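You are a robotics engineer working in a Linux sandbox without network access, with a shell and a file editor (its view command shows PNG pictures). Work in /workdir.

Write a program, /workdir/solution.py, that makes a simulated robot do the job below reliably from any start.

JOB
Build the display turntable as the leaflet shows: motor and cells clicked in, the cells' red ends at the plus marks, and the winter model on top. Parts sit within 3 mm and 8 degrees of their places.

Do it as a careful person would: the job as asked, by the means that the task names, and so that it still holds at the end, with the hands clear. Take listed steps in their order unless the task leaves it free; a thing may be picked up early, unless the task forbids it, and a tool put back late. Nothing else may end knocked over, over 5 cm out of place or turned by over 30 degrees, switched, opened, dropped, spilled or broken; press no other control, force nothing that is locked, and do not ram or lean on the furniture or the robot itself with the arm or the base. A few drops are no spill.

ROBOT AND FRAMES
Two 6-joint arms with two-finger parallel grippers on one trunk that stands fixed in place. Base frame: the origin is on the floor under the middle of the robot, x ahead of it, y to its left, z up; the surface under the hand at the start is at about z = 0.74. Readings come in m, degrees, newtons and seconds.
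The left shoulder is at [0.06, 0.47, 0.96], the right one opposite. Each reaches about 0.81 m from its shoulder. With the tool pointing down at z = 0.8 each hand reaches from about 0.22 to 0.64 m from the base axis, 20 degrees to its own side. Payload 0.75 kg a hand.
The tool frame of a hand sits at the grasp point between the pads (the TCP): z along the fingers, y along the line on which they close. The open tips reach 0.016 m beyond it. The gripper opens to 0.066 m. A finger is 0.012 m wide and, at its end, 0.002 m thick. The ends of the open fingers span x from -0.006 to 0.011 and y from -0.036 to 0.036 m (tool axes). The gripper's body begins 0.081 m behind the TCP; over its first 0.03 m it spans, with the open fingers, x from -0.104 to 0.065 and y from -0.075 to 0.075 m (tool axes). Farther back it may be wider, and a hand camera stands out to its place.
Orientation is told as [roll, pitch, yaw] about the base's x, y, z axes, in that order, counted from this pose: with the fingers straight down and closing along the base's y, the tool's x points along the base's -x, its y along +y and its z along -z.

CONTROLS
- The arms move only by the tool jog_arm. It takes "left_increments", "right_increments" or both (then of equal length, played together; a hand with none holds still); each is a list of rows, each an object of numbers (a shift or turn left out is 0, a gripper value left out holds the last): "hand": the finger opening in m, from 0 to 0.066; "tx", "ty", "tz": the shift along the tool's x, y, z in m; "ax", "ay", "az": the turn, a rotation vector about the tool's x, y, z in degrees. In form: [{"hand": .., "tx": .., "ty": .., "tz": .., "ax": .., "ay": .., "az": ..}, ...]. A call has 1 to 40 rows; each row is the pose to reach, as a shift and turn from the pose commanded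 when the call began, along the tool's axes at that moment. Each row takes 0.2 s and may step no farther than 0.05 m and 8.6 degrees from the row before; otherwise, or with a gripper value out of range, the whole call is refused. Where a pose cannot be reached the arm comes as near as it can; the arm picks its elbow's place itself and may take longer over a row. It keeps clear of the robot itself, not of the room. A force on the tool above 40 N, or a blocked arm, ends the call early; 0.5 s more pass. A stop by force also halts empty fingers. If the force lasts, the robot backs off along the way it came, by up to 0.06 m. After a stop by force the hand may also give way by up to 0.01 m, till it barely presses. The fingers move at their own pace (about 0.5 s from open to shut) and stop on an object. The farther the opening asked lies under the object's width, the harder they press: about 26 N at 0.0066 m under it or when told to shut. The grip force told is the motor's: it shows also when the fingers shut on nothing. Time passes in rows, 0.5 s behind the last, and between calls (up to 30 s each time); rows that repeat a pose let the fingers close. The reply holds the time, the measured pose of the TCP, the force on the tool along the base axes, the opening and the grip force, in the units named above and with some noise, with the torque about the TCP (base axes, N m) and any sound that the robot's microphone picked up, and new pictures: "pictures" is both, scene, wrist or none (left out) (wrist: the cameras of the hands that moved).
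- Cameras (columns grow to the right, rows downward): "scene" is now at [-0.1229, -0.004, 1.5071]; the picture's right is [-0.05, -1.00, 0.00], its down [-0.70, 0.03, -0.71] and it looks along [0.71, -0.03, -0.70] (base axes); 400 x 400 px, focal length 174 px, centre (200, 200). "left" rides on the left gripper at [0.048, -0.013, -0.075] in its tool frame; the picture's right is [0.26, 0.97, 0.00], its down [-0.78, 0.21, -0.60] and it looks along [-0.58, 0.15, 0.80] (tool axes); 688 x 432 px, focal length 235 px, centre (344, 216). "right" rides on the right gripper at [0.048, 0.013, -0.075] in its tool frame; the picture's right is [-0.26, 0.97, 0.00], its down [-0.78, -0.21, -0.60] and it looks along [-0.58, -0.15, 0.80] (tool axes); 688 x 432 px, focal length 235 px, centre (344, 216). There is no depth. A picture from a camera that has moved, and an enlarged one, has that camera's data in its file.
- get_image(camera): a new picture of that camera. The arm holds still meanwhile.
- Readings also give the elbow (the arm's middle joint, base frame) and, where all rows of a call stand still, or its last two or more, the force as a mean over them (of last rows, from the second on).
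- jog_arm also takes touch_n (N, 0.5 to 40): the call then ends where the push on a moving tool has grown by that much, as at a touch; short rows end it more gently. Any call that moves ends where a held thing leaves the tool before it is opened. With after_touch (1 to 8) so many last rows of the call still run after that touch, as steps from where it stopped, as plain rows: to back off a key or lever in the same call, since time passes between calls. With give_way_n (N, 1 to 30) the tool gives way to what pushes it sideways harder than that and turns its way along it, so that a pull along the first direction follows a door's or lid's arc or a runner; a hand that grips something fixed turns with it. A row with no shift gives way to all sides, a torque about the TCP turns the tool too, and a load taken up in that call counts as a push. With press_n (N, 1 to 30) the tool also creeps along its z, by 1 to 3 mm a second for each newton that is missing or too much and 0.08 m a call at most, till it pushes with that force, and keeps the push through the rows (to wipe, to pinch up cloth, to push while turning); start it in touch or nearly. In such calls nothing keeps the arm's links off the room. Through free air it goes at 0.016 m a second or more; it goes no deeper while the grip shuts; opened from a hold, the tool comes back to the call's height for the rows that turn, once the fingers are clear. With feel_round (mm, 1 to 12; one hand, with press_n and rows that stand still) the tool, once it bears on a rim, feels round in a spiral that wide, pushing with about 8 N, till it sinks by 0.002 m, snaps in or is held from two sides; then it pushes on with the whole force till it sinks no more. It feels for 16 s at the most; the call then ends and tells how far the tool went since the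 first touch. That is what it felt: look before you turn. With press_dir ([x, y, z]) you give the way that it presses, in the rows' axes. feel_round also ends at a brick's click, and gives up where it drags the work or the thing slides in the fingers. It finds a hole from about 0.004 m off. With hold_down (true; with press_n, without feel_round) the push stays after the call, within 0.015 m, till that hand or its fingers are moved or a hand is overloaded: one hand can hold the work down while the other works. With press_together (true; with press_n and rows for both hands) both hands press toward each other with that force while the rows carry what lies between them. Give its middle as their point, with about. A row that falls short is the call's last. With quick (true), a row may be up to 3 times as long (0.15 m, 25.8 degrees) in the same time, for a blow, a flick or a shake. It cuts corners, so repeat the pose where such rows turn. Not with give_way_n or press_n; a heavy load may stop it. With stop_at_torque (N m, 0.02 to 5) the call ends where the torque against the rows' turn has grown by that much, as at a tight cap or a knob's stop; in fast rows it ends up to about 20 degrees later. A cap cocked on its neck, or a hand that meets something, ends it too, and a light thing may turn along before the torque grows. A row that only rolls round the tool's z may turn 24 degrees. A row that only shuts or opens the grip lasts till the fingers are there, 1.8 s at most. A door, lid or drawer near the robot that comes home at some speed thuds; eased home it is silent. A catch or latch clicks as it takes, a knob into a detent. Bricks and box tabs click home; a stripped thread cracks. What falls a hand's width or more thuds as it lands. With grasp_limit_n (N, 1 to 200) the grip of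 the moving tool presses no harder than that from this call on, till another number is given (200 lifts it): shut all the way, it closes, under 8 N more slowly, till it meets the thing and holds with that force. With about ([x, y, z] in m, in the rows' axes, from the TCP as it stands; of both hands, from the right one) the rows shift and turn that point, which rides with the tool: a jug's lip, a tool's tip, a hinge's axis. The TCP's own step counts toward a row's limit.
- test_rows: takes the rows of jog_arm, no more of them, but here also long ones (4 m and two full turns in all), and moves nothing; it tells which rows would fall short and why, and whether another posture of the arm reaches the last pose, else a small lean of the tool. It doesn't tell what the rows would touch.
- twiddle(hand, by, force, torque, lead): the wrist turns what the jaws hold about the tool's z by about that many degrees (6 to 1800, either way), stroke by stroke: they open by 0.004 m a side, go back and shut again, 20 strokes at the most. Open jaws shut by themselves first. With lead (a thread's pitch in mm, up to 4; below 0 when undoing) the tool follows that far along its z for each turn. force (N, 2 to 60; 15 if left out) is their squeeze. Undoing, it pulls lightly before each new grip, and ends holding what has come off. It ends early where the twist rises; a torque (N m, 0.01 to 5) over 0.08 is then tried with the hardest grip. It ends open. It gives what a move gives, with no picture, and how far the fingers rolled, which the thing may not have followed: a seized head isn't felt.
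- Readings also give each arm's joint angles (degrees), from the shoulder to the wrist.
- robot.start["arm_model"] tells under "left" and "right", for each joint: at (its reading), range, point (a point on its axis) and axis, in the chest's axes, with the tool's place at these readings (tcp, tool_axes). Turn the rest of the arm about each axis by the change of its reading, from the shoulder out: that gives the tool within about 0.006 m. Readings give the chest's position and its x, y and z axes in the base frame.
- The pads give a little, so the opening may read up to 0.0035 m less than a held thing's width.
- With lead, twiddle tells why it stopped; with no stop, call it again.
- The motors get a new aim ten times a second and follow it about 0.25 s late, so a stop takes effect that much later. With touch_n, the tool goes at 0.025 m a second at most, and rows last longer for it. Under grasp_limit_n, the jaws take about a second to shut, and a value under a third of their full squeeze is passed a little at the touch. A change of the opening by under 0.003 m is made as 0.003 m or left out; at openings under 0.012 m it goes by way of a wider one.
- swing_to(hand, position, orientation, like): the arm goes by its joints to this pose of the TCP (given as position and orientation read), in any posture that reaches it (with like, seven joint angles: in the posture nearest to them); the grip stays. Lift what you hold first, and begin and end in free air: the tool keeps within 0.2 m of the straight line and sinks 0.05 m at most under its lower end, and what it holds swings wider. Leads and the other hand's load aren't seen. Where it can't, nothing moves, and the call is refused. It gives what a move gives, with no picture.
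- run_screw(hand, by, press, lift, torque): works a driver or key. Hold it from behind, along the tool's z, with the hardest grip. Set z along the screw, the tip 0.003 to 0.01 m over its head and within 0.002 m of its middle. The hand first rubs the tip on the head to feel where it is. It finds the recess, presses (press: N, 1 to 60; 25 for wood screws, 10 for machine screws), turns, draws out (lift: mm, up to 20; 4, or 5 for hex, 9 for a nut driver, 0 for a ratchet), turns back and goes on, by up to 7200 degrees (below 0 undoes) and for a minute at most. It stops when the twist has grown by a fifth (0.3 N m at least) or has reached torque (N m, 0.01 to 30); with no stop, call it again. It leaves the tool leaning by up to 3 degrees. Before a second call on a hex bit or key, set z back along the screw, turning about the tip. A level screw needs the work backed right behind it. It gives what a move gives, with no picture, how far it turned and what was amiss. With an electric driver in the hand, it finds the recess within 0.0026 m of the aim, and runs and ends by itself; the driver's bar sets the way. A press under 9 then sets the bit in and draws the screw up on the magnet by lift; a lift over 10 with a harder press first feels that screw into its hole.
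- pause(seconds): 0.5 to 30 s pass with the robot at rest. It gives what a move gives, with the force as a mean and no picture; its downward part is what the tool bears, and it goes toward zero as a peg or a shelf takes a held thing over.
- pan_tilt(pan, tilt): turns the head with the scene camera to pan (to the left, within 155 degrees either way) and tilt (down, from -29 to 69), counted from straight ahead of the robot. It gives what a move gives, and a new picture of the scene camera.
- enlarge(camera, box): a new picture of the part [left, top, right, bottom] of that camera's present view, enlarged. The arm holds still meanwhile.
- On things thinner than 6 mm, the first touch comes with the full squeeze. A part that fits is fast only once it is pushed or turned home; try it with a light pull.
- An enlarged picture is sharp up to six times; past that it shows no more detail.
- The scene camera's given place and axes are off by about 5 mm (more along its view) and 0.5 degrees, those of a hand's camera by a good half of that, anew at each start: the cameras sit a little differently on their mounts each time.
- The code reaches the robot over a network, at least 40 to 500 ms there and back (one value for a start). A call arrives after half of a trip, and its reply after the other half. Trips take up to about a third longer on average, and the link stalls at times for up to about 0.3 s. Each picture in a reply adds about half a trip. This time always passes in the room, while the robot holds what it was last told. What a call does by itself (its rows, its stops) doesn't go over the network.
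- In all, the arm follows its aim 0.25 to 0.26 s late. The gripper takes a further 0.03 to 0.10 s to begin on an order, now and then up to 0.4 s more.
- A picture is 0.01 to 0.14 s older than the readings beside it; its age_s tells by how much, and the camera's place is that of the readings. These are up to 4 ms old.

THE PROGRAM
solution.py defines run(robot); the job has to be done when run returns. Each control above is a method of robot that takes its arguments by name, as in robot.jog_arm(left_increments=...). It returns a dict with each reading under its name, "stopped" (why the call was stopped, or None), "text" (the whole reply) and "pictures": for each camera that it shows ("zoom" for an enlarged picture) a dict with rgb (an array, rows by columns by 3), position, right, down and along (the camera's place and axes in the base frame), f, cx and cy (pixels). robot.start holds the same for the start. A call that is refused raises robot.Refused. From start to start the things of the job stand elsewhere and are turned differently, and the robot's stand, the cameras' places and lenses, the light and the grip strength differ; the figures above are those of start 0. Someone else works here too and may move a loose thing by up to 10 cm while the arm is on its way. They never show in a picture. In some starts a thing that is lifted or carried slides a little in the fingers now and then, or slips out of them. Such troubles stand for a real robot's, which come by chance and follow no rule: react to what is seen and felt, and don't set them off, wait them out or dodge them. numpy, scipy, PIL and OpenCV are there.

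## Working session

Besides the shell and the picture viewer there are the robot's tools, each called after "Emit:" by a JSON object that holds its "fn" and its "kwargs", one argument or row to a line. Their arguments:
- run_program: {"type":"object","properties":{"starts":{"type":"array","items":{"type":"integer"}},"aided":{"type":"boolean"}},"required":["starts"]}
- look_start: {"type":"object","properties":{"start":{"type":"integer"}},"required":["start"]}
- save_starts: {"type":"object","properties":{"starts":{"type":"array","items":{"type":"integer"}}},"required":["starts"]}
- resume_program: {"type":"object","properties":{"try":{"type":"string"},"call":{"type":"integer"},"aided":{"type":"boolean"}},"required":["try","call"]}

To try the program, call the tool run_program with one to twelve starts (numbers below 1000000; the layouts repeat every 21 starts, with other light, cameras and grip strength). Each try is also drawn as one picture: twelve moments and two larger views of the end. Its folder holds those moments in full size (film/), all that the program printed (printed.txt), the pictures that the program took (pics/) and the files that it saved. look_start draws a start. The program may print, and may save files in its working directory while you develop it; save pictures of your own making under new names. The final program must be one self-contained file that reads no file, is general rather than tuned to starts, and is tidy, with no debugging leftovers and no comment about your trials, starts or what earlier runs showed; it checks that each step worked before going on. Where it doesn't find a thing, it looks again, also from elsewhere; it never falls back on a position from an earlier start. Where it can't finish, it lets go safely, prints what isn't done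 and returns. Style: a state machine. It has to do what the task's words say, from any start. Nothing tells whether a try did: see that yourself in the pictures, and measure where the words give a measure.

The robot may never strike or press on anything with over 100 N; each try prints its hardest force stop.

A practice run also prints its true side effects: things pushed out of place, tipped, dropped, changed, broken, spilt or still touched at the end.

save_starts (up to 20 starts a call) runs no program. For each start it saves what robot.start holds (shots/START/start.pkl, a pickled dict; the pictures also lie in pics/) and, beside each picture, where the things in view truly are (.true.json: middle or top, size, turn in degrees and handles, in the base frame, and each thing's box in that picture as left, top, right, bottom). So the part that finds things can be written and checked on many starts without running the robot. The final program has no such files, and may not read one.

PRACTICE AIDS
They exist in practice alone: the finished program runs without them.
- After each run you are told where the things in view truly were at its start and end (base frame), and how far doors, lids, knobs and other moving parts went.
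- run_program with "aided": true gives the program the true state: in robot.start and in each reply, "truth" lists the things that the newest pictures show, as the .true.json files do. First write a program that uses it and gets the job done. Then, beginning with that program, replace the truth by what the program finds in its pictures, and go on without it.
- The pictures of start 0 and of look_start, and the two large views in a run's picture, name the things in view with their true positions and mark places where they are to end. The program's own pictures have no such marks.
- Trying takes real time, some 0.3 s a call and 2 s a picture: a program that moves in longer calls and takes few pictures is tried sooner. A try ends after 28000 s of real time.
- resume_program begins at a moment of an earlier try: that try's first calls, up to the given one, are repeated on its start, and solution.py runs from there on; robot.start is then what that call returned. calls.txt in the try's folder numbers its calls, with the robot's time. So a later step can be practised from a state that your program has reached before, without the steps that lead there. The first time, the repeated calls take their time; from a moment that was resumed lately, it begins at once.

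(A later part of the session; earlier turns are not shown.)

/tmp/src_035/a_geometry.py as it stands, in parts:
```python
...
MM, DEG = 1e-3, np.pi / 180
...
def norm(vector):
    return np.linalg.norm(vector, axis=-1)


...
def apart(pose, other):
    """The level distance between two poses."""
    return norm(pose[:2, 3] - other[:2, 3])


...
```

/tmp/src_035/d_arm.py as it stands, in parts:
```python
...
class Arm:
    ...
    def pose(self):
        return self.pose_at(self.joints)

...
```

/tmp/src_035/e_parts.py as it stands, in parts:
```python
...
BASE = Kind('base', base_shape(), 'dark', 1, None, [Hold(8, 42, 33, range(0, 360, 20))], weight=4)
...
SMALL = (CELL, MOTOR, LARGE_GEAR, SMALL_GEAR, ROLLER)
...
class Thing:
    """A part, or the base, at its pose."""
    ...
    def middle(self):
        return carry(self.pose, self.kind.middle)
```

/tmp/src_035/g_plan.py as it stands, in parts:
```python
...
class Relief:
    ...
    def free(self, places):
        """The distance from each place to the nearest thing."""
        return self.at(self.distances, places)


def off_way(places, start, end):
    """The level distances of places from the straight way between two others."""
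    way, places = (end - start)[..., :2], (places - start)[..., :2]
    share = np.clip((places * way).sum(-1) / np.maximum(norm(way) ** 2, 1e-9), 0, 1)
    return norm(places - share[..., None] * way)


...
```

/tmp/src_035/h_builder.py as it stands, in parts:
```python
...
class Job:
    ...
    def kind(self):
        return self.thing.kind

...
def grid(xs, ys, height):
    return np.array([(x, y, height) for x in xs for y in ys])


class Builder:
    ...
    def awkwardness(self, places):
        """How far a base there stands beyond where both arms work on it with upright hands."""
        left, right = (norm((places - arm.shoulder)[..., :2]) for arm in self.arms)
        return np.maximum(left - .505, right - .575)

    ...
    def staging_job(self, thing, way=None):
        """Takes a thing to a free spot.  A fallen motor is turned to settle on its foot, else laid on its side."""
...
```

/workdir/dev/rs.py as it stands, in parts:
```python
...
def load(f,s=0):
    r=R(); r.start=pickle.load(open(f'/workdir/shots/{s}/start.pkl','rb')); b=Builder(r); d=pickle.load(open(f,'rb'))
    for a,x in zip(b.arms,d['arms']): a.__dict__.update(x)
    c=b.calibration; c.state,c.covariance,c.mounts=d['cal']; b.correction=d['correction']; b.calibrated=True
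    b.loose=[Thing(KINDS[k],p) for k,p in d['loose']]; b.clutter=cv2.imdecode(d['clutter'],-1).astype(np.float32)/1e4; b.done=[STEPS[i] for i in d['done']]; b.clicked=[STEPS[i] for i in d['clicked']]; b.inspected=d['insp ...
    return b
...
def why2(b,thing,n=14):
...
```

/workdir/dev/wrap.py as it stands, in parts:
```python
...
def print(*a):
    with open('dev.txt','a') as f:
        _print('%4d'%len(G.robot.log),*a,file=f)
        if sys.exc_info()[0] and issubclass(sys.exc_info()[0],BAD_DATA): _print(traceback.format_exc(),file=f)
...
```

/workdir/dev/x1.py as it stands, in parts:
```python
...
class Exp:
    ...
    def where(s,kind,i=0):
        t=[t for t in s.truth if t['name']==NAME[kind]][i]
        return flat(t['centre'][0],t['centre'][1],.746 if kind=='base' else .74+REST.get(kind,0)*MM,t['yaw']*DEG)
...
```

```bash
cd /workdir; cat src/d_arm.py
```

```text
# ---------------------------------------------------------------- arms

JOINTS = [0, 1, 3, 4, 5, 6]  # Those of the seven readings that change.
WRIST = [3, 4, 5]
TIPS = frame((3.8 * MM, 0, 14.9 * MM))  # The grip frame, at the fingers' end, in the tool's.
OPEN = .066
# How far each joint's aim lies from its reading as it turns down or up; this is learnt on, within a range.
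SLACK = np.radians([[-.17, -1.9, -.7, -.12, -.25, -.15], [.15, -.3, .1, .12, .15, .15]])
SLACK_RANGE = np.radians([.3, 1, .6, .4, .5, .4])
EASY_RANGE = np.radians([[-172, -45, 18, -102, 10, -172], [172, 90, 157, 102, 117, 172]])
STIFFNESS = np.array([100, 265, 300, 100, 120, 100])  # N m a radian


def read_pose(reply, side):
    roll, pitch, yaw = np.radians(reply[side + '_orientation'])
    return frame(reply[side + '_position'], turn(Z * yaw) @ turn(Y * pitch) @ turn(X * roll) @ TOOL_DOWN)


class Arm:
    """One arm, steered by its joints.  Its poses are those of the grip frame, corrected by the calibration."""

    def __init__(self, robot, side):
        self.robot, self.side, self.sign = robot, side, 1 if side == 'left' else -1
        start, model = robot.start, robot.start['arm_model'][side]
        chest = frame(start['chest position'], np.array(start['chest axes'], float).T)
        self.zero = np.radians(model['at'])[JOINTS]
        self.points = carry(chest, np.array(model['point'])[JOINTS])
        self.axes = unit(np.array(model['axis'])[JOINTS] @ chest[:3, :3].T)
        self.tool = chest @ frame(model['tcp'], turn(turn_vector(np.array(model['tool_axes'], float).T)))
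        self.range = np.radians(model['range'])[JOINTS]
        self.limits = np.clip(self.range + [-.3 * DEG, .3 * DEG], *EASY_RANGE[..., None])
        self.shoulder = self.points[1]
        self.nominal_mount = inverse(read_pose(start, side)) @ camera_pose(start['pictures'][side])
        self.mount, self.offsets = self.nominal_mount, np.zeros(6)
        self.grip_in_camera = inverse(self.mount) @ TIPS
        self.gains = grey_gains(start['pictures'][side]['rgb'])
        self.slack, self.held, self.load = SLACK.copy(), np.eye(4), 0.
        self.clicked, self.failed_picks = False, []
        self.take(start)
        self.lose_aim()

    def chain(self, joints):
        """The tool's pose as the motors tell it, and how it changes with each joint."""
        rotation, shift, axes, points = np.eye(3), np.zeros(3), np.empty((6, 3)), np.empty((6, 3))
        for i in range(6):
            axes[i], points[i] = rotation @ self.axes[i], rotation @ self.points[i] + shift
            rotation = rotation @ turn(self.axes[i] * (joints[i] - self.zero[i]))
            shift = points[i] - rotation @ self.points[i]
        pose = frame(shift, rotation) @ self.tool
        return pose, np.c_[axes, np.cross(axes, pose[:3, 3] - points)].T

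    def unchain(self, pose, joints):
        """The joints near these that put the tool at the pose, or None."""
        for _ in range(25):
            now, slopes = self.chain(joints)
            miss = difference(pose, now)
            if np.abs(miss).max() < 2e-5:
                return joints
            step = np.linalg.solve(slopes.T @ slopes + 1e-6 * np.eye(6), slopes.T @ miss)
            joints = joints + step / max(1, np.abs(step).max() / .5)
        return None

    def camera(self, joints):
        return self.chain(joints + self.offsets)[0] @ self.mount

    def pose_at(self, joints):
        return self.camera(joints) @ self.grip_in_camera

    @property
    def pose(self):
        return self.pose_at(self.joints)

    def stretch(self, pose):
        """The distance from the shoulder to the wrist at this pose."""
        return norm(pose[:3, 3] - .215 * pose[:3, 2] - self.shoulder)

    def solve(self, pose, near=None):
        """The joint readings that give this pose, or None where it is out of easy reach."""
        tool = pose @ inverse(self.mount @ self.grip_in_camera)
        if near is None:
            wrist = tool[:3, 3] - .2 * tool[:3, 2] - self.shoulder
            if norm(wrist) > .62:
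                return None
            near = np.radians([0, 30, 80, 0, 70, 0])
            for joint in (0, 5):
                now, slopes = self.chain(near)
                angle = heading(wrist) - heading(now[:3, 3] - self.shoulder) if joint == 0 else \
                    heading(tool[:3, 1]) - heading(now[:3, 1])
                near[joint] += wrapped(angle) * np.sign(slopes[2, joint])
        joints = self.unchain(tool, near + self.offsets)
        if joints is None:
            return None
        joints = wrapped(joints - self.offsets)
        return joints if ((joints > self.limits[:, 0]) & (joints < self.limits[:, 1])).all() else None

    def take(self, reply):
        """Takes in the readings of a reply."""
        rough = np.radians(reply[self.side + '_joint angles'])[JOINTS]
        fine = self.unchain(read_pose(reply, self.side), rough)
        self.joints = rough if fine is None or np.abs(fine - rough).max() > DEG else fine
        self.gap, self.force = reply[self.side + '_finger_gap'], np.array(reply[self.side + '_contact_force'])
        self.reply = reply
        self.listen(reply)

    def listen(self, reply):
        self.clicked = self.clicked or any(word in str(reply.get('heard')) for word in ('snap', 'click'))

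    def lose_aim(self):
        """The commanded pose is only guessed from now till the next swing."""
        self.aim, self.adrift = self.joints + self.slack.mean(0), True

    def wait(self):
        self.take(self.robot.pause(seconds=.5))

    def swing(self, joints):
        """An absolute move in free air, after which the commanded pose is known."""
        tool = self.chain(joints)[0]
        r = tool[:3, :3] @ TOOL_DOWN.T
        angles = np.degrees([np.arctan2(r[2, 1], r[2, 2]), -np.arcsin(r[2, 0]), np.arctan2(r[1, 0], r[0, 0])])
        self.take(self.robot.swing_to(hand=self.side, position=tool[:3, 3].tolist(), orientation=angles.tolist(),
                                      like=np.insert(np.degrees(joints), 2, 0).tolist()))
        self.aim, self.adrift = joints, False
        self.check_arrival()

    def check_arrival(self):
        if self.reply['stopped'] or 'out of reach' in self.reply['text']:
            self.lose_aim()
            raise Trouble(f"the {self.side} arm did not arrive: {self.reply['stopped'] or 'out of reach'}")

    def command(self, aims, gap=None):
        """Plays joint aims as rows."""
        dense, last = [], self.aim
        for aim in np.clip(aims, *(self.range + [.1 * DEG, -.1 * DEG]).T):
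            speeds = np.array([self.chain(joints)[1] @ (aim - last) for joints in np.linspace(last, aim, 3)])
            count = int(max(norm(speeds[:, :3]).max() / (7.5 * DEG), norm(speeds[:, 3:]).max() / .044)) + 1
            dense += list(np.linspace(last, aim, count + 1)[1:])
            last = aim
        hand = {} if gap is None else {'hand': gap}
        for begin in range(0, len(dense), 40):
            origin, rows = inverse(self.chain(self.aim)[0]), []
            for aim in dense[begin:begin + 40]:
                step = origin @ self.chain(aim)[0]
                values = np.r_[step[:3, 3], np.degrees(turn_vector(step[:3, :3]))].tolist()
                rows.append(dict(zip(('tx', 'ty', 'tz', 'ax', 'ay', 'az'), values), **hand))
            self.take(self.robot.jog_arm(**{self.side + '_increments': rows}))
            self.aim = aim
            self.check_arrival()

    def lead(self, joints, force):
        """How far the soft joints' aims must lie ahead for the hand to exert this force."""
        return self.chain(joints)[1][3:].T @ force / STIFFNESS

    def follow(self, path, gap=None, learn=False, extra=0.):
        """Moves through joint readings, each joint led by the lag that its friction needs that way."""
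        lag = np.clip(self.aim - self.joints - self.lead(self.joints, Z * self.load), *self.slack)
        last, aims = self.joints, []
        for joints in path:
            way = np.where(np.abs(joints - last) > .03 * DEG, np.sign(joints - last), 0)
            lag = np.where(way > 0, self.slack[1], np.where(way < 0, self.slack[0], lag))
            aims.append(joints + lag + extra + self.lead(joints, Z * self.load))
            last = joints
        self.command(aims, gap)
        if learn:
            lesson = np.repeat((.4, .25), 3) * np.clip(last - self.joints, -.5 * DEG, .5 * DEG)
            slack = self.slack + np.where(way == [[-1], [1]], lesson, 0)
            self.slack = np.clip(slack, SLACK - SLACK_RANGE, SLACK + SLACK_RANGE)
            self.slack[0] = self.slack.min(0)

    def line(self, pose, stride=.03, near=False):
        """Joint readings along the straight way to a pose."""
        goal = self.solve(pose, self.joints if near else None)
        if goal is None:
            raise Trouble(f'a place is out of the {self.side} arm\'s reach')
        start = self.pose[:3, 3]
        count = int(max(norm(pose[:3, 3] - start) / stride, np.abs(goal - self.joints).max() / (6.5 * DEG))) + 1
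        path = []
        for share in np.arange(1, count) / count:
            joints = self.joints + share * (goal - self.joints)
            facing = self.pose_at(joints)[:3, :3]
            straight = self.solve(frame(start + share * (pose[:3, 3] - start), facing), joints)
            path.append(joints if straight is None else straight)
        return path + [goal]

    def move(self, pose, gap=None, stride=.03):
        self.follow(self.line(pose, stride), gap)

    def miss(self, goal, joints=None):
        """How far what is held (or the fingers' end) stands from the goal."""
        return difference(self.pose_at(self.joints if joints is None else joints) @ self.held, goal)

    def approximate(self, goal, joints, free):
        """The joints, changed only in the free ones, that bring what is held nearest to the goal."""
        joints, here = joints.copy(), self.pose_at(joints) @ self.held
        weights = np.array([.02, .02, .02, 1, 1, 1 in free])
        slopes = np.array([self.miss(here, joints + step) / 1e-3 for step in np.eye(6)[free] * 1e-3]).T
        bounds = np.array([np.minimum(self.limits[:, 0], joints), np.maximum(self.limits[:, 1], joints)])[:, free]
        for _ in range(4):
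            wanted = -self.miss(goal, joints) * weights
            joints[free] += optimize.lsq_linear(slopes * weights[:, None], wanted, bounds - joints[free], 'bvls').x
        return joints

    def nudge(self, goal, leeway, share=1., **options):
        """A small move, by that share of the height, that spares the sticky joints within the leeway in height."""
        for free in (WRIST, [1] + WRIST, [1, 2] + WRIST, [0, 1, 2] + WRIST):
            joints = self.approximate(goal, self.joints, free)
            left = self.miss(goal, joints)
            if norm(left[:3]) < 1.6 * DEG and abs(left[5]) < leeway:
                break
        if share < 1:
            joints = self.approximate(goal, self.joints + share * (joints - self.joints), WRIST)
        rows = 2 + int(share * norm(self.miss(goal)[3:]) / .005)
        self.follow(np.linspace(self.joints, joints, rows + 1)[1:], **options)

    def settle(self, goal, within=1.5 * MM, leeway=2.5 * MM):
        """Corrects in free air till the goal is met."""
        for _ in range(6):
            miss = self.miss(goal)
            if norm(miss[3:5]) < within and abs(miss[5]) < leeway and norm(miss[:3]) < 2 * DEG:
                return
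            self.nudge(goal, leeway, learn=True)

    def over(self, pose, height, near=None):
        """The pose raised to this height or as far as the arm reaches; None if that is next to nothing."""
        poses = (shifted(pose, Z * step) for step in np.arange(height - pose[2, 3], 4 * MM, -5 * MM))
        return next((each for each in poses if self.solve(each, near) is not None), None)

    def rise(self, height):
        """Goes straight up to this height of the fingers' end, or as far as the arm reaches."""
        for _ in range(3):
            goal = self.over(self.pose, height, self.joints)
            if goal is None:
                break
            self.follow(self.line(goal, .008, near=True))
        if self.adrift:
            self.swing(self.aim)

    def sink(self, goal, depth=0., step=3 * MM, guided=-np.inf):
        """Goes down over the goal in small steps, to that depth or till it bears; gives the height left.

        Below the height from which it is guided, it no longer steers sideways."""
        stalls, idle = 0, max(self.force[2], 2)
        for _ in range(60):
            miss = self.miss(goal)
            height = miss[5]
            if height < MM - depth or stalls > 3 or stalls > 1 and self.force[2] > idle + 7:
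                break
            target = shifted(goal, miss[3:] * (1, 1, 0) * (height < guided) - Z * depth)
            self.nudge(target, .5 * MM, min(step / (height + depth), 1), extra=np.eye(6)[1] * stalls * .3 * DEG)
            stalls = stalls + 1 if height - self.miss(goal)[5] < .6 * MM else max(stalls - 1, 0)
        return self.miss(goal)[5]

    def press(self, force):
        """Pushes straight down, giving way sideways, till it feels that force or hears a click."""
        for _ in range(8):
            if self.clicked or self.force[2] > force - 2:
                return
            change = self.force * (.7, .7, 0) - Z * min(force - self.force[2], 8)
            try:
                self.command(np.linspace(self.aim, self.aim + self.lead(self.joints, change), 4)[1:])
            except Trouble:
                return

    def relax(self):
        self.follow([self.joints])

    def grip(self, gap):
        self.command([self.aim], gap)

    def look(self, at=None, zoom=1.):
        """A new picture of the hand's camera, enlarged round a point."""
        if at is None:
            reply = self.robot.get_image(camera=self.side)
        else:
            whole = View(self.robot.start['pictures'][self.side], self.camera(self.joints), self.gains)
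            half = whole.size / zoom / 2
            middle = np.clip(whole.project(at), half, whole.size - half)
            reply = self.robot.enlarge(camera=self.side, box=np.r_[middle - half, middle + half].tolist())
        self.listen(reply)
        picture = reply['pictures'][self.side if at is None else 'zoom']
        joints = self.unchain(camera_pose(picture) @ inverse(self.nominal_mount), self.joints)
        self.joints = self.joints if joints is None else joints
        view = View(picture, self.camera(self.joints), self.gains)
        view.screens = [(hand_shape(self.gap), self.grip_in_camera)]
        return view


class Calibration:
    """A Kalman filter over both arms' joint offsets and camera mounts, the base's place and the table's height."""

    def __init__(self, arms, table):
        self.arms, self.mounts = arms, [arm.mount for arm in arms]
        self.state = np.r_[np.zeros(27), table]
        arm = np.r_[np.array([1.5, .6, .6, 2.5, 2.5, 2.5]) * DEG, spread(.3, 1.2)]
        self.covariance = np.diag(np.r_[arm, arm, 0, 0, 0, 2 * MM] ** 2)
        self.drift = np.diag(np.r_[np.tile(np.r_[np.full(6, .02 * DEG), spread(.01, .03)], 2), np.zeros(4)] ** 2)

    @property
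    def table(self):
        return self.state[27]

    @staticmethod
    def base_in(state):
        return flat(state[24], state[25], state[27] + FLOOR, state[26])

    @property
    def base(self):
        return self.base_in(self.state)

    def base_moved(self, pose):
        self.state[24:27] = pose[0, 3], pose[1, 3], heading(pose[:3, 0])
        self.covariance[24:27], self.covariance[:, 24:27] = 0, 0
        self.covariance[24:27, 24:27] = np.diag([.05, .05, .3]) ** 2

    def update(self, arm, view, sighting):
        """Takes in one sight of the base, unless it is too surprising; tells whether it did."""
        index, base_in_camera = self.arms.index(arm), inverse(view.pose) @ sighting.pose
        axes = np.kron(np.eye(2), view.pose[:3, :3])
        noise = np.diag(spread(.12, .3) ** 2) + 2 * axes.T @ sighting.covariance @ axes

        def miss(state):
            own = state[12 * index:12 * index + 12]
            camera = arm.chain(arm.joints + own[:6])[0] @ nudged(self.mounts[index], own[6:])
            return difference(inverse(camera) @ self.base_in(state), base_in_camera)

        covariance, state = self.covariance + self.drift, self.state
        for _ in range(3):
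            slopes = np.array([(miss(state + step) - miss(state - step)) / 2e-3 for step in np.eye(28) * 1e-3]).T
            innovation = slopes @ (state - self.state) - miss(state)
            doubt = np.linalg.inv(slopes @ covariance @ slopes.T + noise)
            gain = covariance @ slopes.T @ doubt
            state = self.state + gain @ innovation
        expected = innovation @ doubt @ innovation < 8 ** 2
        if expected:
            self.state, self.covariance = state, covariance - gain @ slopes @ covariance
            for each, mount, own in zip(self.arms, self.mounts, state[:24].reshape(2, 12)):
                each.offsets, each.mount = own[:6], nudged(mount, own[6:])
        return expected
```

```bash
cd /workdir; cat src/e_parts.py; cat dev/rs.py; cat dev/mk.sh; ls dev
```

```text
# ---------------------------------------------------------------- parts

PITCHES = -44, *range(-48, 49, 8), 44


@dataclass
class Hold:
    """Where the fingers take a part, in its own frame, and how far the hand may lean to seat it so.

    They close on the width at the height and come down to the lowest point at most.  The hand may be
    spun about the part's z, shifted along its x, and pitched about the line on which the fingers close."""
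    width: float
    height: float
    lowest: float
    spins: tuple = (0,)
    cost: float = 0.
    lean: float = 24
    shifts: tuple = (0,)
    pitches: tuple = PITCHES

    @property
    def opening(self):
        return min(OPEN, (self.width + 12) * MM)

    def poses(self, pitch, roll=0.):
        """The grip frames, as deep as the open fingers' lowest corner allows; from the side, just past the middle."""
        corner = 5 * abs(np.sin(pitch)) + self.opening / MM / 2 * abs(np.sin(roll))
        depth = min((self.height - self.lowest - corner) / np.cos(pitch) / np.cos(roll), 12)
        depth = depth if abs(pitch) < 50 * DEG else 5.5
        lean = frame(Z * self.height * MM, turn(Y * pitch) @ TOOL_DOWN) @ frame(Z * depth * MM)
        return [spot(shift, 0, 0, spin) @ lean for shift in self.shifts for spin in self.spins] if depth > 1.8 else []


@dataclass
class Grip:
    """A hold with the hand leaning in one way, and the turns of the part that it serves for."""
    hold: Hold
    pose: np.ndarray
    twins: list
    pitch: float
    cost: float


@dataclass(eq=False)
class Kind:
    """A sort of part.

    It is round about its axis, looks the same when turned by its flips, and may come to rest tipped by its
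    tumbles.  The cue is the paint that gives it away.  It is plainly seen from the score plain on; creases
    tells whether edges within one paint show on it, and gauged whether its size in a picture is reliable."""
    name: str
    shape: Shape
    cue: str
    count: int
    axis: np.ndarray
    holds: list
    tumbles: tuple = ()
    flips: tuple = (0,)
    weight: float = 0.
    blur: float = 0.
    creases: bool = False
    plain: float = .75
    gauged: bool = True

    def __post_init__(self):
        self.faint = .69 * self.plain
        self.radius = norm(self.shape.corners[:, :2]).max()
        self.middle = Z * (self.shape.corners[:, 2].max() + self.shape.corners[:, 2].min()) / 2

    @property
    def twins(self):
        """Turns that leave the part as it is, as far as they matter to the hand."""
        if self.axis is X:
            return turns(X, (0, -8, 8, -16, 16))
        return turns(Z, range(0, 360, 15) if self.axis is Z else (0,))

    @property
    def grips(self):
        grips = []
        for hold in self.holds:
            for pitch, roll in itertools.product(hold.pitches, (0, 8, 16) if self.axis is X else (0,)):
                twins = turns(X, {roll, -roll}) if self.axis is X else self.twins
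                cost = hold.cost + ((abs(pitch) + 1.5 * roll) / 10 + (pitch / 25) ** 2) * (hold.pitches is PITCHES)
                grips += [Grip(hold, pose, twins, pitch, cost) for pose in hold.poses(pitch * DEG, roll * DEG)]
        return sorted(grips, key=lambda grip: grip.cost)

    def aligned(self, pose, like):
        """Of the poses that look the same as this one, the nearest to another."""
        pose = max((pose @ flip for flip in turns(Z, self.flips)), key=lambda each: each[:3, 0] @ like[:3, 0])
        if self.axis is X:
            return pose @ frame(rotation=turn(X * np.arctan2(-pose[2, 1], pose[2, 2])))
        if self.axis is Z and pose[:3, 2] @ like[:3, 2] > 0:
            return frame(pose[:3, 3], turn(between(like[:3, 2], pose[:3, 2])) @ like[:3, :3])
        return pose

    def stance(self, tipped=0):
        """Its pose on the ground, tipped by so many degrees, with its middle over the origin."""
        rotation = turn(Y * tipped * DEG)
        return frame(-np.r_[rotation[:2] @ self.middle, (self.shape.corners @ rotation[2]).min()], rotation)

    def round_from_above(self, pose):
        return self.axis is Z and abs(pose[2, 2]) > .99

    def lying(self, place, tipped=0):
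        """The poses that it may have at this place on the ground."""
        stance = self.stance(tipped)
        yaws = (0,) if self.round_from_above(stance) else range(0, 360, 12)
        return [flat(*place, yaw * DEG) @ stance for yaw in yaws]

    def search(self, backdrop, poses, radius):
        return [search(backdrop, self.shape, poses, radius, self.blur, self.creases and poses[0][2, 2] < .9).pose]

    def fit(self, backdrop, pose, deviation):
        return fit(backdrop, self.shape, pose, pose, deviation, self.blur, creases=self.creases)

    def locate(self, backdrop, poses, radius, propped=False):
        """The best sighting near the poses: as they lie or, if it may be propped up, raised or tilted.

        From close by, the size of a plainly seen part tells its height."""
        deviation = spread([.1, .1, .1 if self.round_from_above(poses[0]) else 10], [10, 10, .05])
        level = best_of(self.fit(backdrop, pose, deviation) for pose in self.search(backdrop, poses, radius))
        raised = self.fit(backdrop, level.pose, np.maximum(deviation, spread(.1, 5)))
        close = norm(backdrop.view.pose[:3, 3] - level.pose[:3, 3]) < .2
        if close and self.gauged and raised.score > max(level.score - .04, self.plain) and \
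                abs(raised.pose[2, 3] - level.pose[2, 3]) < 9 * MM:
            level = raised
        best = raised if raised.score > level.score + .08 else level
        tilted = self.fit(backdrop, best.pose, np.maximum(deviation, spread([8, 8, .1], 5)))
        best = tilted if tilted.score > best.score + (1 - self.plain) / 2 else best
        pose = best.pose if propped and best.pose[2, 3] > level.pose[2, 3] - 4 * MM else level.pose
        return Sighting(self.aligned(pose, pose), best.score)

    def recognise(self, backdrop, place, radius, propped=False):
        """The best sighting near a place on the ground, in whatever stance."""
        proper = self.locate(backdrop, self.lying(place), radius, propped)
        if proper.score > .85 or not self.tumbles:
            return proper
        tumbled = best_of(self.locate(backdrop, self.lying(place, each), radius, propped) for each in self.tumbles)
        return tumbled if tumbled.score > proper.score + .1 else proper


class Model(Kind):
    """Is found by its markings instead of its edges."""

    def __post_init__(self):
        super().__post_init__()
        self.markings = Camouflage(self.shape)

    def search(self, backdrop, poses, radius):
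        return self.markings.search(backdrop, poses, radius)

    def fit(self, backdrop, pose, deviation):
        return self.markings.fit(backdrop, pose, deviation)


class Motor(Kind):
    def locate(self, backdrop, poses, radius, propped=False):
        """Its edges are weak, so the brass also has to be just where it is expected."""
        sighting = super().locate(backdrop, poses, radius, propped)
        drawing = backdrop.including(self.shape, sighting.pose)
        own = drawing.owner > 0
        seen, expected = warm(backdrop.view.image[own]), drawing.paint[own] == PAINT['brass']
        wrong = (seen != expected).sum() / (seen.size + 1)
        overlap = (seen & expected).sum() / ((seen | expected).sum() + 9)
        return replace(sighting, score=sighting.score - 1.5 * max(wrong - .1, 0) + .15 * overlap)


ACROSS, LENGTHWISE, NEVER = (0, 180), (90, 270), -1


def askew(angles, *degrees):
    return [angle + side * each for each in degrees for angle in angles for side in (1, -1)]


BASE = Kind('base', base_shape(), 'dark', 1, None, [Hold(8, 42, 33, range(0, 360, 20))], weight=4)
PLATTER = Kind('platter', platter_shape(), 'felt', 1, Z, [Hold(36, 31, 24.5)], weight=1.5)
MODEL = Model('model', model_shape(), 'winter', 1, None,
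              [Hold(50, 33, 24, LENGTHWISE), Hold(54, 33, 24, askew(LENGTHWISE, 20), 6, NEVER)],
              weight=.5, plain=.62, gauged=False)
LARGE_GEAR = Kind('large gear', gear_shape(28.85, 9, 4.3, 'white'), 'white', 1, Z,
                  [Hold(18, 11.5, 6.8, lean=16), Hold(18, 12, 6.2, cost=4, lean=NEVER)], (180,), blur=MM)
SMALL_GEAR = Kind('small gear', gear_shape(17.6, 7, 3.2, 'yellow'), 'yellow', 1, Z,
                  [Hold(14, 11.5, 6.8, lean=16), Hold(14, 12, 6.2, cost=4, lean=NEVER)], (180,), blur=MM)
CELL = Kind('cell', cell_shape(), 'green', 2, X,
            [Hold(14, 0, -5.2, ACROSS), Hold(50, 0, -5.5, LENGTHWISE, 2, NEVER),
             Hold(14, 0, -5.2, ACROSS, 4, NEVER, (-9, 9, -17, 17)), Hold(15, 0, -5.5, askew(ACROSS, 22), 5, NEVER),
             Hold(14, 0, -2.7, ACROSS, 7, NEVER, (0, -9, 9, -17, 17))], blur=.5 * MM)
ROLLER = Kind('roller', roller_shape(), 'orange', 3, X,
              [Hold(18, 0, -5.2, ACROSS), Hold(19, 0, -7, LENGTHWISE + ACROSS, 2, NEVER),
               Hold(19, 0, -7, askew(ACROSS, 30, 60), 5, NEVER),
               Hold(19, 0, -2.7, range(0, 360, 30), 8, NEVER)],
              (55,), ACROSS, blur=.25 * MM, creases=True, plain=.68)
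MOTOR = Motor('motor', motor_shape(), 'brass', 1, Z,
              [Hold(24, 15, 10.5), Hold(24, 11, 2, cost=3, lean=NEVER),
               Hold(24, 9, 0, cost=12, lean=NEVER, pitches=askew([0], 56, 64, 72, 88, 104, 120))],
              (90, 132), blur=.8 * MM, creases=True, plain=.62, gauged=False)
SMALL = (CELL, MOTOR, LARGE_GEAR, SMALL_GEAR, ROLLER)


@dataclass(eq=False)
class Step:
    """One part's seat in the base's frame; the heights over it at which the part first can touch and is guided."""
    kind: Kind
    seat: np.ndarray
    entry: float
    guided: float
    clicks: bool = False

    @property
    def seats(self):
        return [self.seat @ flip @ twin for flip in turns(Z, self.kind.flips) for twin in self.kind.twins]


STEPS = [*(Step(CELL, spot(0, y, 8.6), 12.7 * MM, 8.5 * MM, clicks=True) for y in BAYS),
         Step(MOTOR, spot(*RING, .5), 6.4 * MM, 3.5 * MM, clicks=True),
         Step(LARGE_GEAR, spot(0, 0, 18), 32 * MM, 26 * MM),
         Step(SMALL_GEAR, spot(*POST, 18), 15 * MM, 10 * MM),
         *(Step(ROLLER, spot(0, 0, 0, degrees) @ spot(72, 0, 27), 12.4 * MM, 4 * MM) for degrees in FORKS),
         Step(PLATTER, spot(0, 0, 18), 19 * MM, 4 * MM),
         Step(MODEL, spot(0, 0, 39), 16 * MM, 10 * MM)]
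COVER = STEPS[-2]


@dataclass(eq=False)
class Thing:
    """A part, or the base, at its pose."""
    kind: Kind
    pose: np.ndarray
    score: float = 1.

    @property
    def body(self):
        return self.kind.shape, self.pose

    @property
    def middle(self):
        return carry(self.pose, self.kind.middle)
import sys,time; sys.path.insert(0,'/workdir/dev')
exec(open('/workdir/dev/sv.py').read())
KINDS=list(NAMES.values())
class R:
    Refused=KeyError
def load(f,s=0):
    r=R(); r.start=pickle.load(open(f'/workdir/shots/{s}/start.pkl','rb')); b=Builder(r); d=pickle.load(open(f,'rb'))
    for a,x in zip(b.arms,d['arms']): a.__dict__.update(x)
    c=b.calibration; c.state,c.covariance,c.mounts=d['cal']; b.correction=d['correction']; b.calibrated=True
    b.loose=[Thing(KINDS[k],p) for k,p in d['loose']]; b.clutter=cv2.imdecode(d['clutter'],-1).astype(np.float32)/1e4; b.done=[STEPS[i] for i in d['done']]; b.clicked=[STEPS[i] for i in d['clicked']]; b.inspected=d['inspected']
    return b
def why(b,thing):
    rel=b.relief(without=[thing]); rows=[]
    for g in thing.kind.grips:
        for arm in b.arms:
            for tw in g.twins:
                p=thing.pose@tw@g.pose
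                if arm.stretch(p)<.62 and arm.solve(p) is not None: rows.append((round(arm.stretch(p),3),round(g.cost,1),g.hold.width,g.pitch,arm.side,[round(rel.room(carry(p,hand_cloud(g.hold.opening)),m)*1e3,1) for m in (1,3,6)],arm.solve(shifted(p,Z*.05)) is not None))
    return rows
def why2(b,thing,n=14):
    rel=b.relief(without=[thing]); rows=[]
    for arm in b.arms:
        lim=arm.limits.copy(); arm.limits=np.radians([[-180,180]]*6)
        for g in thing.kind.grips:
            for tw in g.twins:
                p=thing.pose@tw@g.pose
                if arm.stretch(p)<.605 and arm.solve(p) is not None:
                    r=rel.room(carry(p,hand_cloud(g.hold.opening)),1)*1e3
                    if r>-3: rows.append('%.3f w%d p%d %s room %.1f %s'%(arm.stretch(p),g.hold.width,g.pitch,arm.side,r,np.degrees(arm.solve(p)).round(1)))
        arm.limits=lim
    print('\n'.join(sorted(rows)[:n]))
def last(run): return max(glob.glob(f'/workdir/runs/{run}/state*.pkl'),key=lambda f:int(f.split('state')[-1][:-4]))
cd /workdir; cat src/*.py dev/dbg.py dev/wrap.py "$@" > solution.py; python3 -c "exec(open('/workdir/solution.py').read())"
aims.py
an12.py
an17.py
an17b.py
an7.pkl
an7.py
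an7b.py
ank.py
basemodel.py
bfit.pkl
dbg.py
drift.py
drop.py
dry.py
e1.py
e2.py
e3.py
e4.py
e5.py
e6.py
ev.py
final.py
fitbase.py
fitfinger.py
fitgen.py
fitparts.py
fitsmall.py
insp.py
kin.py
lay.py
lib0.py
lv.py
m0.py
mfirst.py
mk.sh
mktpl.py
mont.py
mounts.pkl
noise.py
ortho.py
plot.py
rs.py
s.sh
sum.py
sv.py
t1.py
t10.py
t11.py
t2.py
t3.py
t4.py
t5.py
t6.py
t7.py
t8.py
t9.py
tank.py
vis0.py
wrap.py
x1.py
x1a.py
x2.py
x3.py
x4.py
x5.py
```

View /workdir/runs/038_start618/o001_12_survey.jpg

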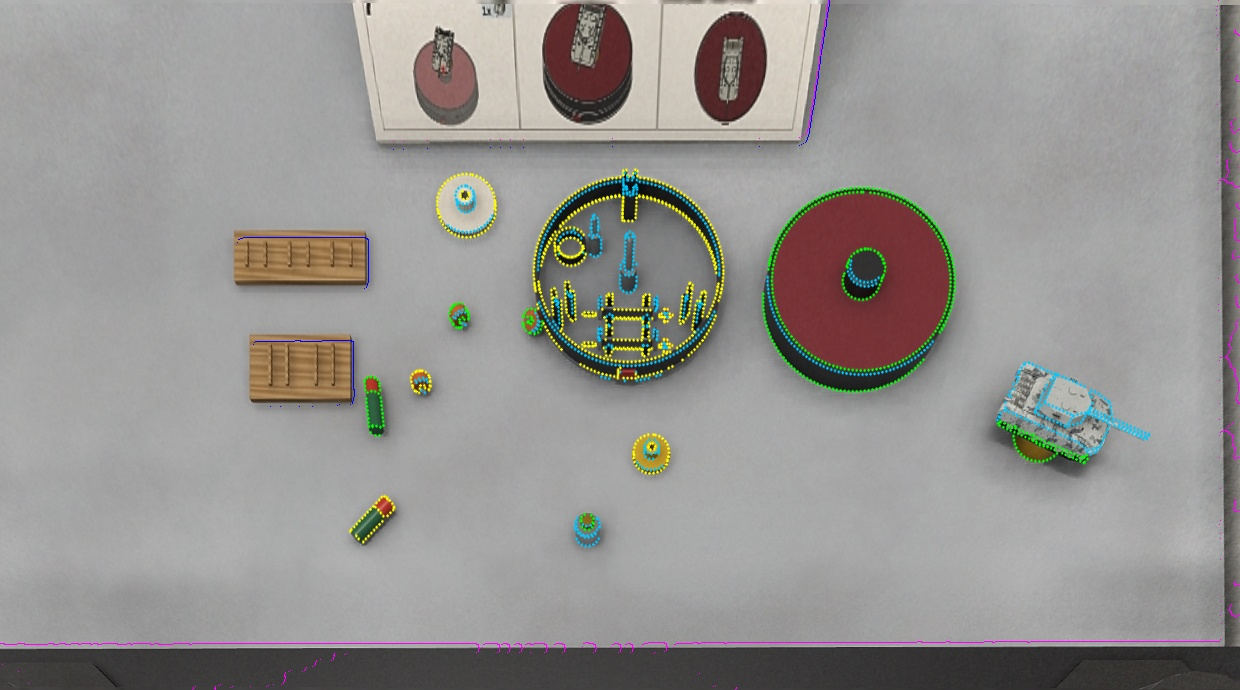

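```bash
cd /workdir; cat > /tmp/q1.py <<'E'
exec(open('/workdir/dev/rs.py').read())
b=load('/workdir/runs/038_start618/state40.pkl')
print(b.base[:3,3], b.awkwardness(b.base[:3,3]))
for t in b.loose: print(t.kind.name, t.middle.round(3), round(apart(t.pose,b.base),3), t.pose[:3,0].round(2))
self=b
base, start = Thing(BASE, self.base), self.base[:3, 3]
small = [thing for thing in self.loose if thing.kind in SMALL and apart(thing.pose, base.pose) > BASE.radius]
relief = self.relief(without=(BASE, *SMALL))
places = grid(np.arange(.28, .5, .005), np.arange(-.1, .16, .005), self.table)
passage = np.min([relief.free(start + share * (places - start)) for share in np.linspace(.1, 1, 10)], 0)
room = relief.free(places) - BASE.radius
passable = (passage > min(BASE.radius + .01, relief.free(start[None])[0] - .002)) & (room > .008)
berths = [min(BASE.radius + thing.kind.radius + .014, norm((thing.middle - start)[:2]) - MM) for thing in small]
in_way = [off_way(thing.middle, start, places) < berth for thing, berth in zip(small, berths)]
cost = np.maximum(self.awkwardness(places), 0) + .012 * np.sum(in_way, 0) + .1 * np.maximum(.03 - room, 0)
best = np.argmin(np.where(passable, cost, np.inf))
print(BASE.radius, places[best], passable[best], cost[best], [t.kind.name for t,w in zip(small,in_way) if w[best]])
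for t,w in zip(small,in_way):
    if w[best]:
        t0=time.time(); j=b.staging_job(t,(start,places[best])); print(t.kind.name, j and j.spot, time.time()-t0)
        if not j: why2(b,t)
E
python3 /tmp/q1.py; cat runs/037_start618/printed.txt | head -20
```

```text
[ 0.57 -0.04  0.75] 0.2217146909782416
platter [ 0.56 -0.27  0.76] 0.226 [ 1.  0. -0.]
model [ 0.43 -0.46  0.77] 0.436 [ 0.91 -0.4   0.  ]
large gear [0.66 0.12 0.75] 0.181 [ 1. -0. -0.]
cell [0.45 0.21 0.75] 0.278 [ 1.   0.1 -0. ]
cell [0.34 0.21 0.75] 0.343 [ 0.73 -0.68 -0.  ]
roller [0.54 0.12 0.75] 0.17 [0.87 0.49 0.  ]
roller [0.48 0.16 0.75] 0.227 [0.97 0.24 0.  ]
roller [0.54 0.05 0.75] 0.102 [ 0.51 -0.27 -0.82]
small gear [ 0.41 -0.07  0.75] 0.166 [ 1.  0. -0.]
motor [ 0.33 -0.01  0.75] 0.246 [ 1. -0. -0.]
0.0948092822459911 [0.33 0.04 0.74] True 0.03816506255429218 ['roller', 'small gear', 'motor']
roller None 0.7575087547302246

small gear [ 0.26 -0.09  0.74] 0.3761610984802246
motor [ 0.26 -0.08  0.74] 0.49849891662597656
set_down: the left arm did not arrive: stopped in row 1 (left hand): the held thing left the tool; the commanded pose is now the measured one
fetch: the roller is not where it was seen
Not done: cell, cell, motor, large gear, small gear, roller, roller, roller, platter, model
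```

```bash
cd /workdir; grep -n -A12 "def roller_shape" src/b_shapes.py; cat src/a_geometry.py | sed -n 1,107p; cat dev/wrap.py | head -80
```

```text
109:def roller_shape():
110-    half = [(0, 9.5), (2.5, 9.5), (2.5, 5), (7.6, 5), (9, 3.6)]
111-    paints = ['steel'] * 2 + ['orange'] * 5 + ['steel'] * 2
112-    return Shape().lathe([(r, -x) for r, x in half] + half[::-1], paints, ALONG_X, 24).done()
113-
114-
115-def motor_shape():
116-    shape = Shape().lathe([(0, 0), (10.9, 0), (12, 1.1), (12, 15.9), (10.9, 17), (0, 17)], 'steel')
117-    return shape.lathe([(0, 18), (6, 18), (6, 24), (0, 24)], 'brass', sides=24).done()
118-
119-
120-def gear_shape(radius, hub, bore, paint):
121-    """The disc's radius is taken halfway up the teeth."""
"""Builds the display turntable in the leaflet's order: cells, motor, gears, rollers, platter, model.

The scene camera finds the things, the hand cameras fit their shapes, and a state machine (Builder,
at the end of the file) fetches, seats and checks one part after the other.  Poses are 4 x 4 matrices;
lengths are metres and angles radians, except in the shapes and holds, which are in millimetres and degrees.
"""
import contextlib
import copy
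import enum
import itertools
from dataclasses import dataclass, field, replace

import cv2
import numpy as np
from scipy import ndimage, optimize
from scipy.spatial import ConvexHull

MM, DEG = 1e-3, np.pi / 180
X, Y, Z = np.eye(3)
TOOL_DOWN = np.diag([-1., 1., -1.])


class Trouble(Exception):
    """A step did not work; the state machine decides what to do about it."""


BAD_DATA = ValueError, IndexError, cv2.error  # What an empty or senseless picture may cause.


# ---------------------------------------------------------------- geometry

def turn(vector):
    return cv2.Rodrigues(np.array(vector, float))[0]


def turn_vector(rotation):
    return cv2.Rodrigues(np.ascontiguousarray(rotation))[0].ravel()


def turns(axis, degrees):
    return [frame(rotation=turn(axis * angle * DEG)) for angle in degrees]


def frame(place=(0, 0, 0), rotation=np.eye(3)):
    pose = np.eye(4)
    pose[:3, :3], pose[:3, 3] = rotation, place
    return pose


def flat(x, y, z=0., yaw=0.):
    return frame((x, y, z), turn(Z * yaw))


def inverse(pose):
    return frame(-pose[:3, :3].T @ pose[:3, 3], pose[:3, :3].T)


def carry(pose, points):
    return np.asarray(points) @ pose[:3, :3].T + pose[:3, 3]


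def nudged(pose, change):
    """The pose turned about its own origin by change[:3] and shifted by change[3:], in the outer axes."""
    return frame(pose[:3, 3] + change[3:6], turn(change[:3]) @ pose[:3, :3])


def shifted(pose, shift):
    return frame(pose[:3, 3] + shift, pose[:3, :3])


def difference(pose, origin):
    """The change that nudges the origin to the pose."""
    return np.r_[turn_vector(pose[:3, :3] @ origin[:3, :3].T), pose[:3, 3] - origin[:3, 3]]


def norm(vector):
    return np.linalg.norm(vector, axis=-1)


def unit(vector):
    return vector / np.maximum(norm(vector), 1e-12)[..., None]


def heading(vector):
    return np.arctan2(vector[1], vector[0])


def wrapped(angle):
    return (angle + np.pi) % (2 * np.pi) - np.pi


def between(a, b):
    """The shortest rotation vector that takes direction a to direction b."""
    cross = np.cross(a, b)
    return unit(cross) * np.arctan2(norm(cross), a @ b)


def apart(pose, other):
    """The level distance between two poses."""
    return norm(pose[:2, 3] - other[:2, 3])


def spread(degrees, millimetres):
    """Standard deviations of a pose: three turns and three shifts."""
    return np.r_[np.broadcast_to(degrees, 3) * DEG, np.broadcast_to(millimetres, 3) * MM]


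import time,os,sys,traceback
NAMES={'green cell':CELL,'orange roller':ROLLER,'small motor':MOTOR,'small gear':SMALL_GEAR,'large gear':LARGE_GEAR,'turntable platter':PLATTER,'turntable base':BASE,'mounted winter model':MODEL}
class G: cap=2700; stop=99; n=0; robot=None; b=None; verbose=False; last=None; state=None
_print=print
def print(*a):
    with open('dev.txt','a') as f:
        _print('%4d'%len(G.robot.log),*a,file=f)
        if sys.exc_info()[0] and issubclass(sys.exc_info()[0],BAD_DATA): _print(traceback.format_exc(),file=f)
def saveview(view,bodies,tag):
    G.n+=1; n='%03d_%d_%s'%(G.n,len(G.robot.log),tag.replace(' ',''))
    cv2.imwrite('o%s.jpg'%n,overlay(view,bodies)[...,::-1],[cv2.IMWRITE_JPEG_QUALITY,85])
    pickle.dump((cv2.imencode('.png',view.image.clip(0,255).astype(np.uint8))[1],view.f,view.centre,view.pose,[p for _,p in bodies],[p for _,p in view.screens],G.gap),open('v%s.pkl'%n,'wb'))
def wrap(cls,name):
    def deco(f):
        orig=getattr(cls,name); setattr(cls,name,lambda *a,**k:f(orig,*a,**k))
    return deco
@wrap(Arm,'look')
def _(o,s,*a,**k):
    G.last=o(s,*a,**k); G.gap=s.gap; return G.last
@wrap(Arm,'listen')
def _(o,s,r):
    o(s,r)
    if r.get('heard') and G.robot: print('      HEARD',r['heard'],'F',s.force)
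@wrap(Kind,'fit')
def _(o,s,*a,**k):
    r=o(s,*a,**k); G.fits.append(r); return r
@wrap(Model,'fit')
def _(o,s,*a,**k):
    r=o(s,*a,**k); G.fits.append(r); return r
G.fits=[]
def scores(): return ' '.join('%.2f'%f.score for f in G.fits[:12])
@wrap(Calibration,'update')
def _(o,s,arm,view,sg):
    d=difference(sg.pose,s.base); r=o(s,arm,view,sg); print('    base',arm.side,'%.2f'%sg.score,sg.count,d6(d),'' if r else 'SURPRISE')
    if sg.score<.8 or not r: saveview(view,[(PLATTER.shape,sg.pose@COVER.seat) if COVER in G.b.done else (BASE.shape,sg.pose)],'base')
    return r
@wrap(Builder,'sight_base')
def _(o,s,arm,*a):
    try: return o(s,arm,*a)
    except Trouble: saveview(G.last,[(BASE.shape,s.calibration.base)],'nobase'); raise
@wrap(Builder,'sight_loose')
def _(o,s,arm,thing,radius):
    G.fits=[]; p=thing.pose
    try: p=o(s,arm,thing,radius); return p
    finally:
        if thing.kind is not BASE: print('    loose',thing.kind.name,scores(),d6(difference(p,thing.pose)),'z %.1f tilt %.0f'%((p[2,3]-s.table)*1e3,np.degrees(np.arccos(min(1,p[2,2]))))); saveview(G.last,[(thing.kind.shape,p)],'loose'+thing.kind.name)
@wrap(Builder,'sight_held')
def _(o,s,arm):
    G.fits=[]; h=arm.held; k=s.job.thing.kind
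    try: o(s,arm)
    finally: print('    held',k.name,scores(),d6(difference(arm.held,h)),'gap %.1f'%(arm.gap*1e3)); saveview(G.last,[(k.shape,arm.held)],'held'+k.name)
@wrap(Builder,'sits')
def _(o,s,arm,step,base):
    G.fits=[]; r=o(s,arm,step,base); f=max(G.fits,key=lambda f:f.score); print('    sits',step.kind.name,r,scores(),d6(difference(inverse(base)@f.pose,step.seat))); saveview(G.last,[(step.kind.shape,f.pose)],'sits'+step.kind.name); return r
@wrap(Arm,'sink')
def _(o,s,goal,*a,**k):
    tr=[]; nd=s.nudge
    def nudge(*x,**y): nd(*x,**y); tr.append('%.1f,%.1f,%.1f/%d'%(*s.miss(goal)[3:]*1e3,s.force[2]))
    s.nudge=nudge
    try: return o(s,goal,*a,**k)
    finally: del s.nudge; print('    sink',d6(s.miss(goal)),'F',s.force,'|',' '.join(tr) if G.state in('seat','press') else len(tr))
@wrap(Arm,'press')
def _(o,s,f):
    z=s.pose[2,3]; n=len(G.robot.log)
    try: o(s,f)
    finally: print('    press',f,'dz %.1f'%((s.pose[2,3]-z)*1e3),'F',s.force,[int(r[s.side+'_contact_force'][2]) for _,_,r in G.robot.log[n:]],s.reply['stopped'] or '')
def state(name):
    @wrap(Builder,name)
    def _(o,s):
        G.b=s; j=s.job; G.state=name
        if time.time()-G.t0>G.cap or len(s.done)>=G.stop and name=='choose': print('END by cap'); return State.DONE
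        if name=='choose': dump(s)
        if name not in ('choose','grasp','line_up') and not (name=='press' and (j.arm.clicked or not j.step.clicks)):
            print(name.upper(),'t=%d/%d'%(max(a.reply['time_s'] for a in s.arms),time.time()-G.t0),*((j.kind.name,j.arm.side,'seat' if j.step else 'spot %s'%j.spot,'cost %.1f pitch %d'%(j.plan.cost,j.plan.grip.pitch),show(j.thing.pose)) if name=='fetch' else (j.kind.name,len(j.misses),j.aside*1e3,np.degrees(j.arm.joints).round()) if name=='seat' else ()))
        r=o(s)
        if name=='survey': print('   ',' '.join('%s %.2f'%(t.kind.name,t.score) for t in s.loose))
        if name=='calibrate': print('   ',s.calibration.state[[0,1,2,3,4,5,12,13,14,15,16,17]]/DEG,'table %.1f'%(s.table*1e3),s.correction*1e3)
        return r
for _n in State:
    if _n is not State.DONE: state(_n.name.lower())
```

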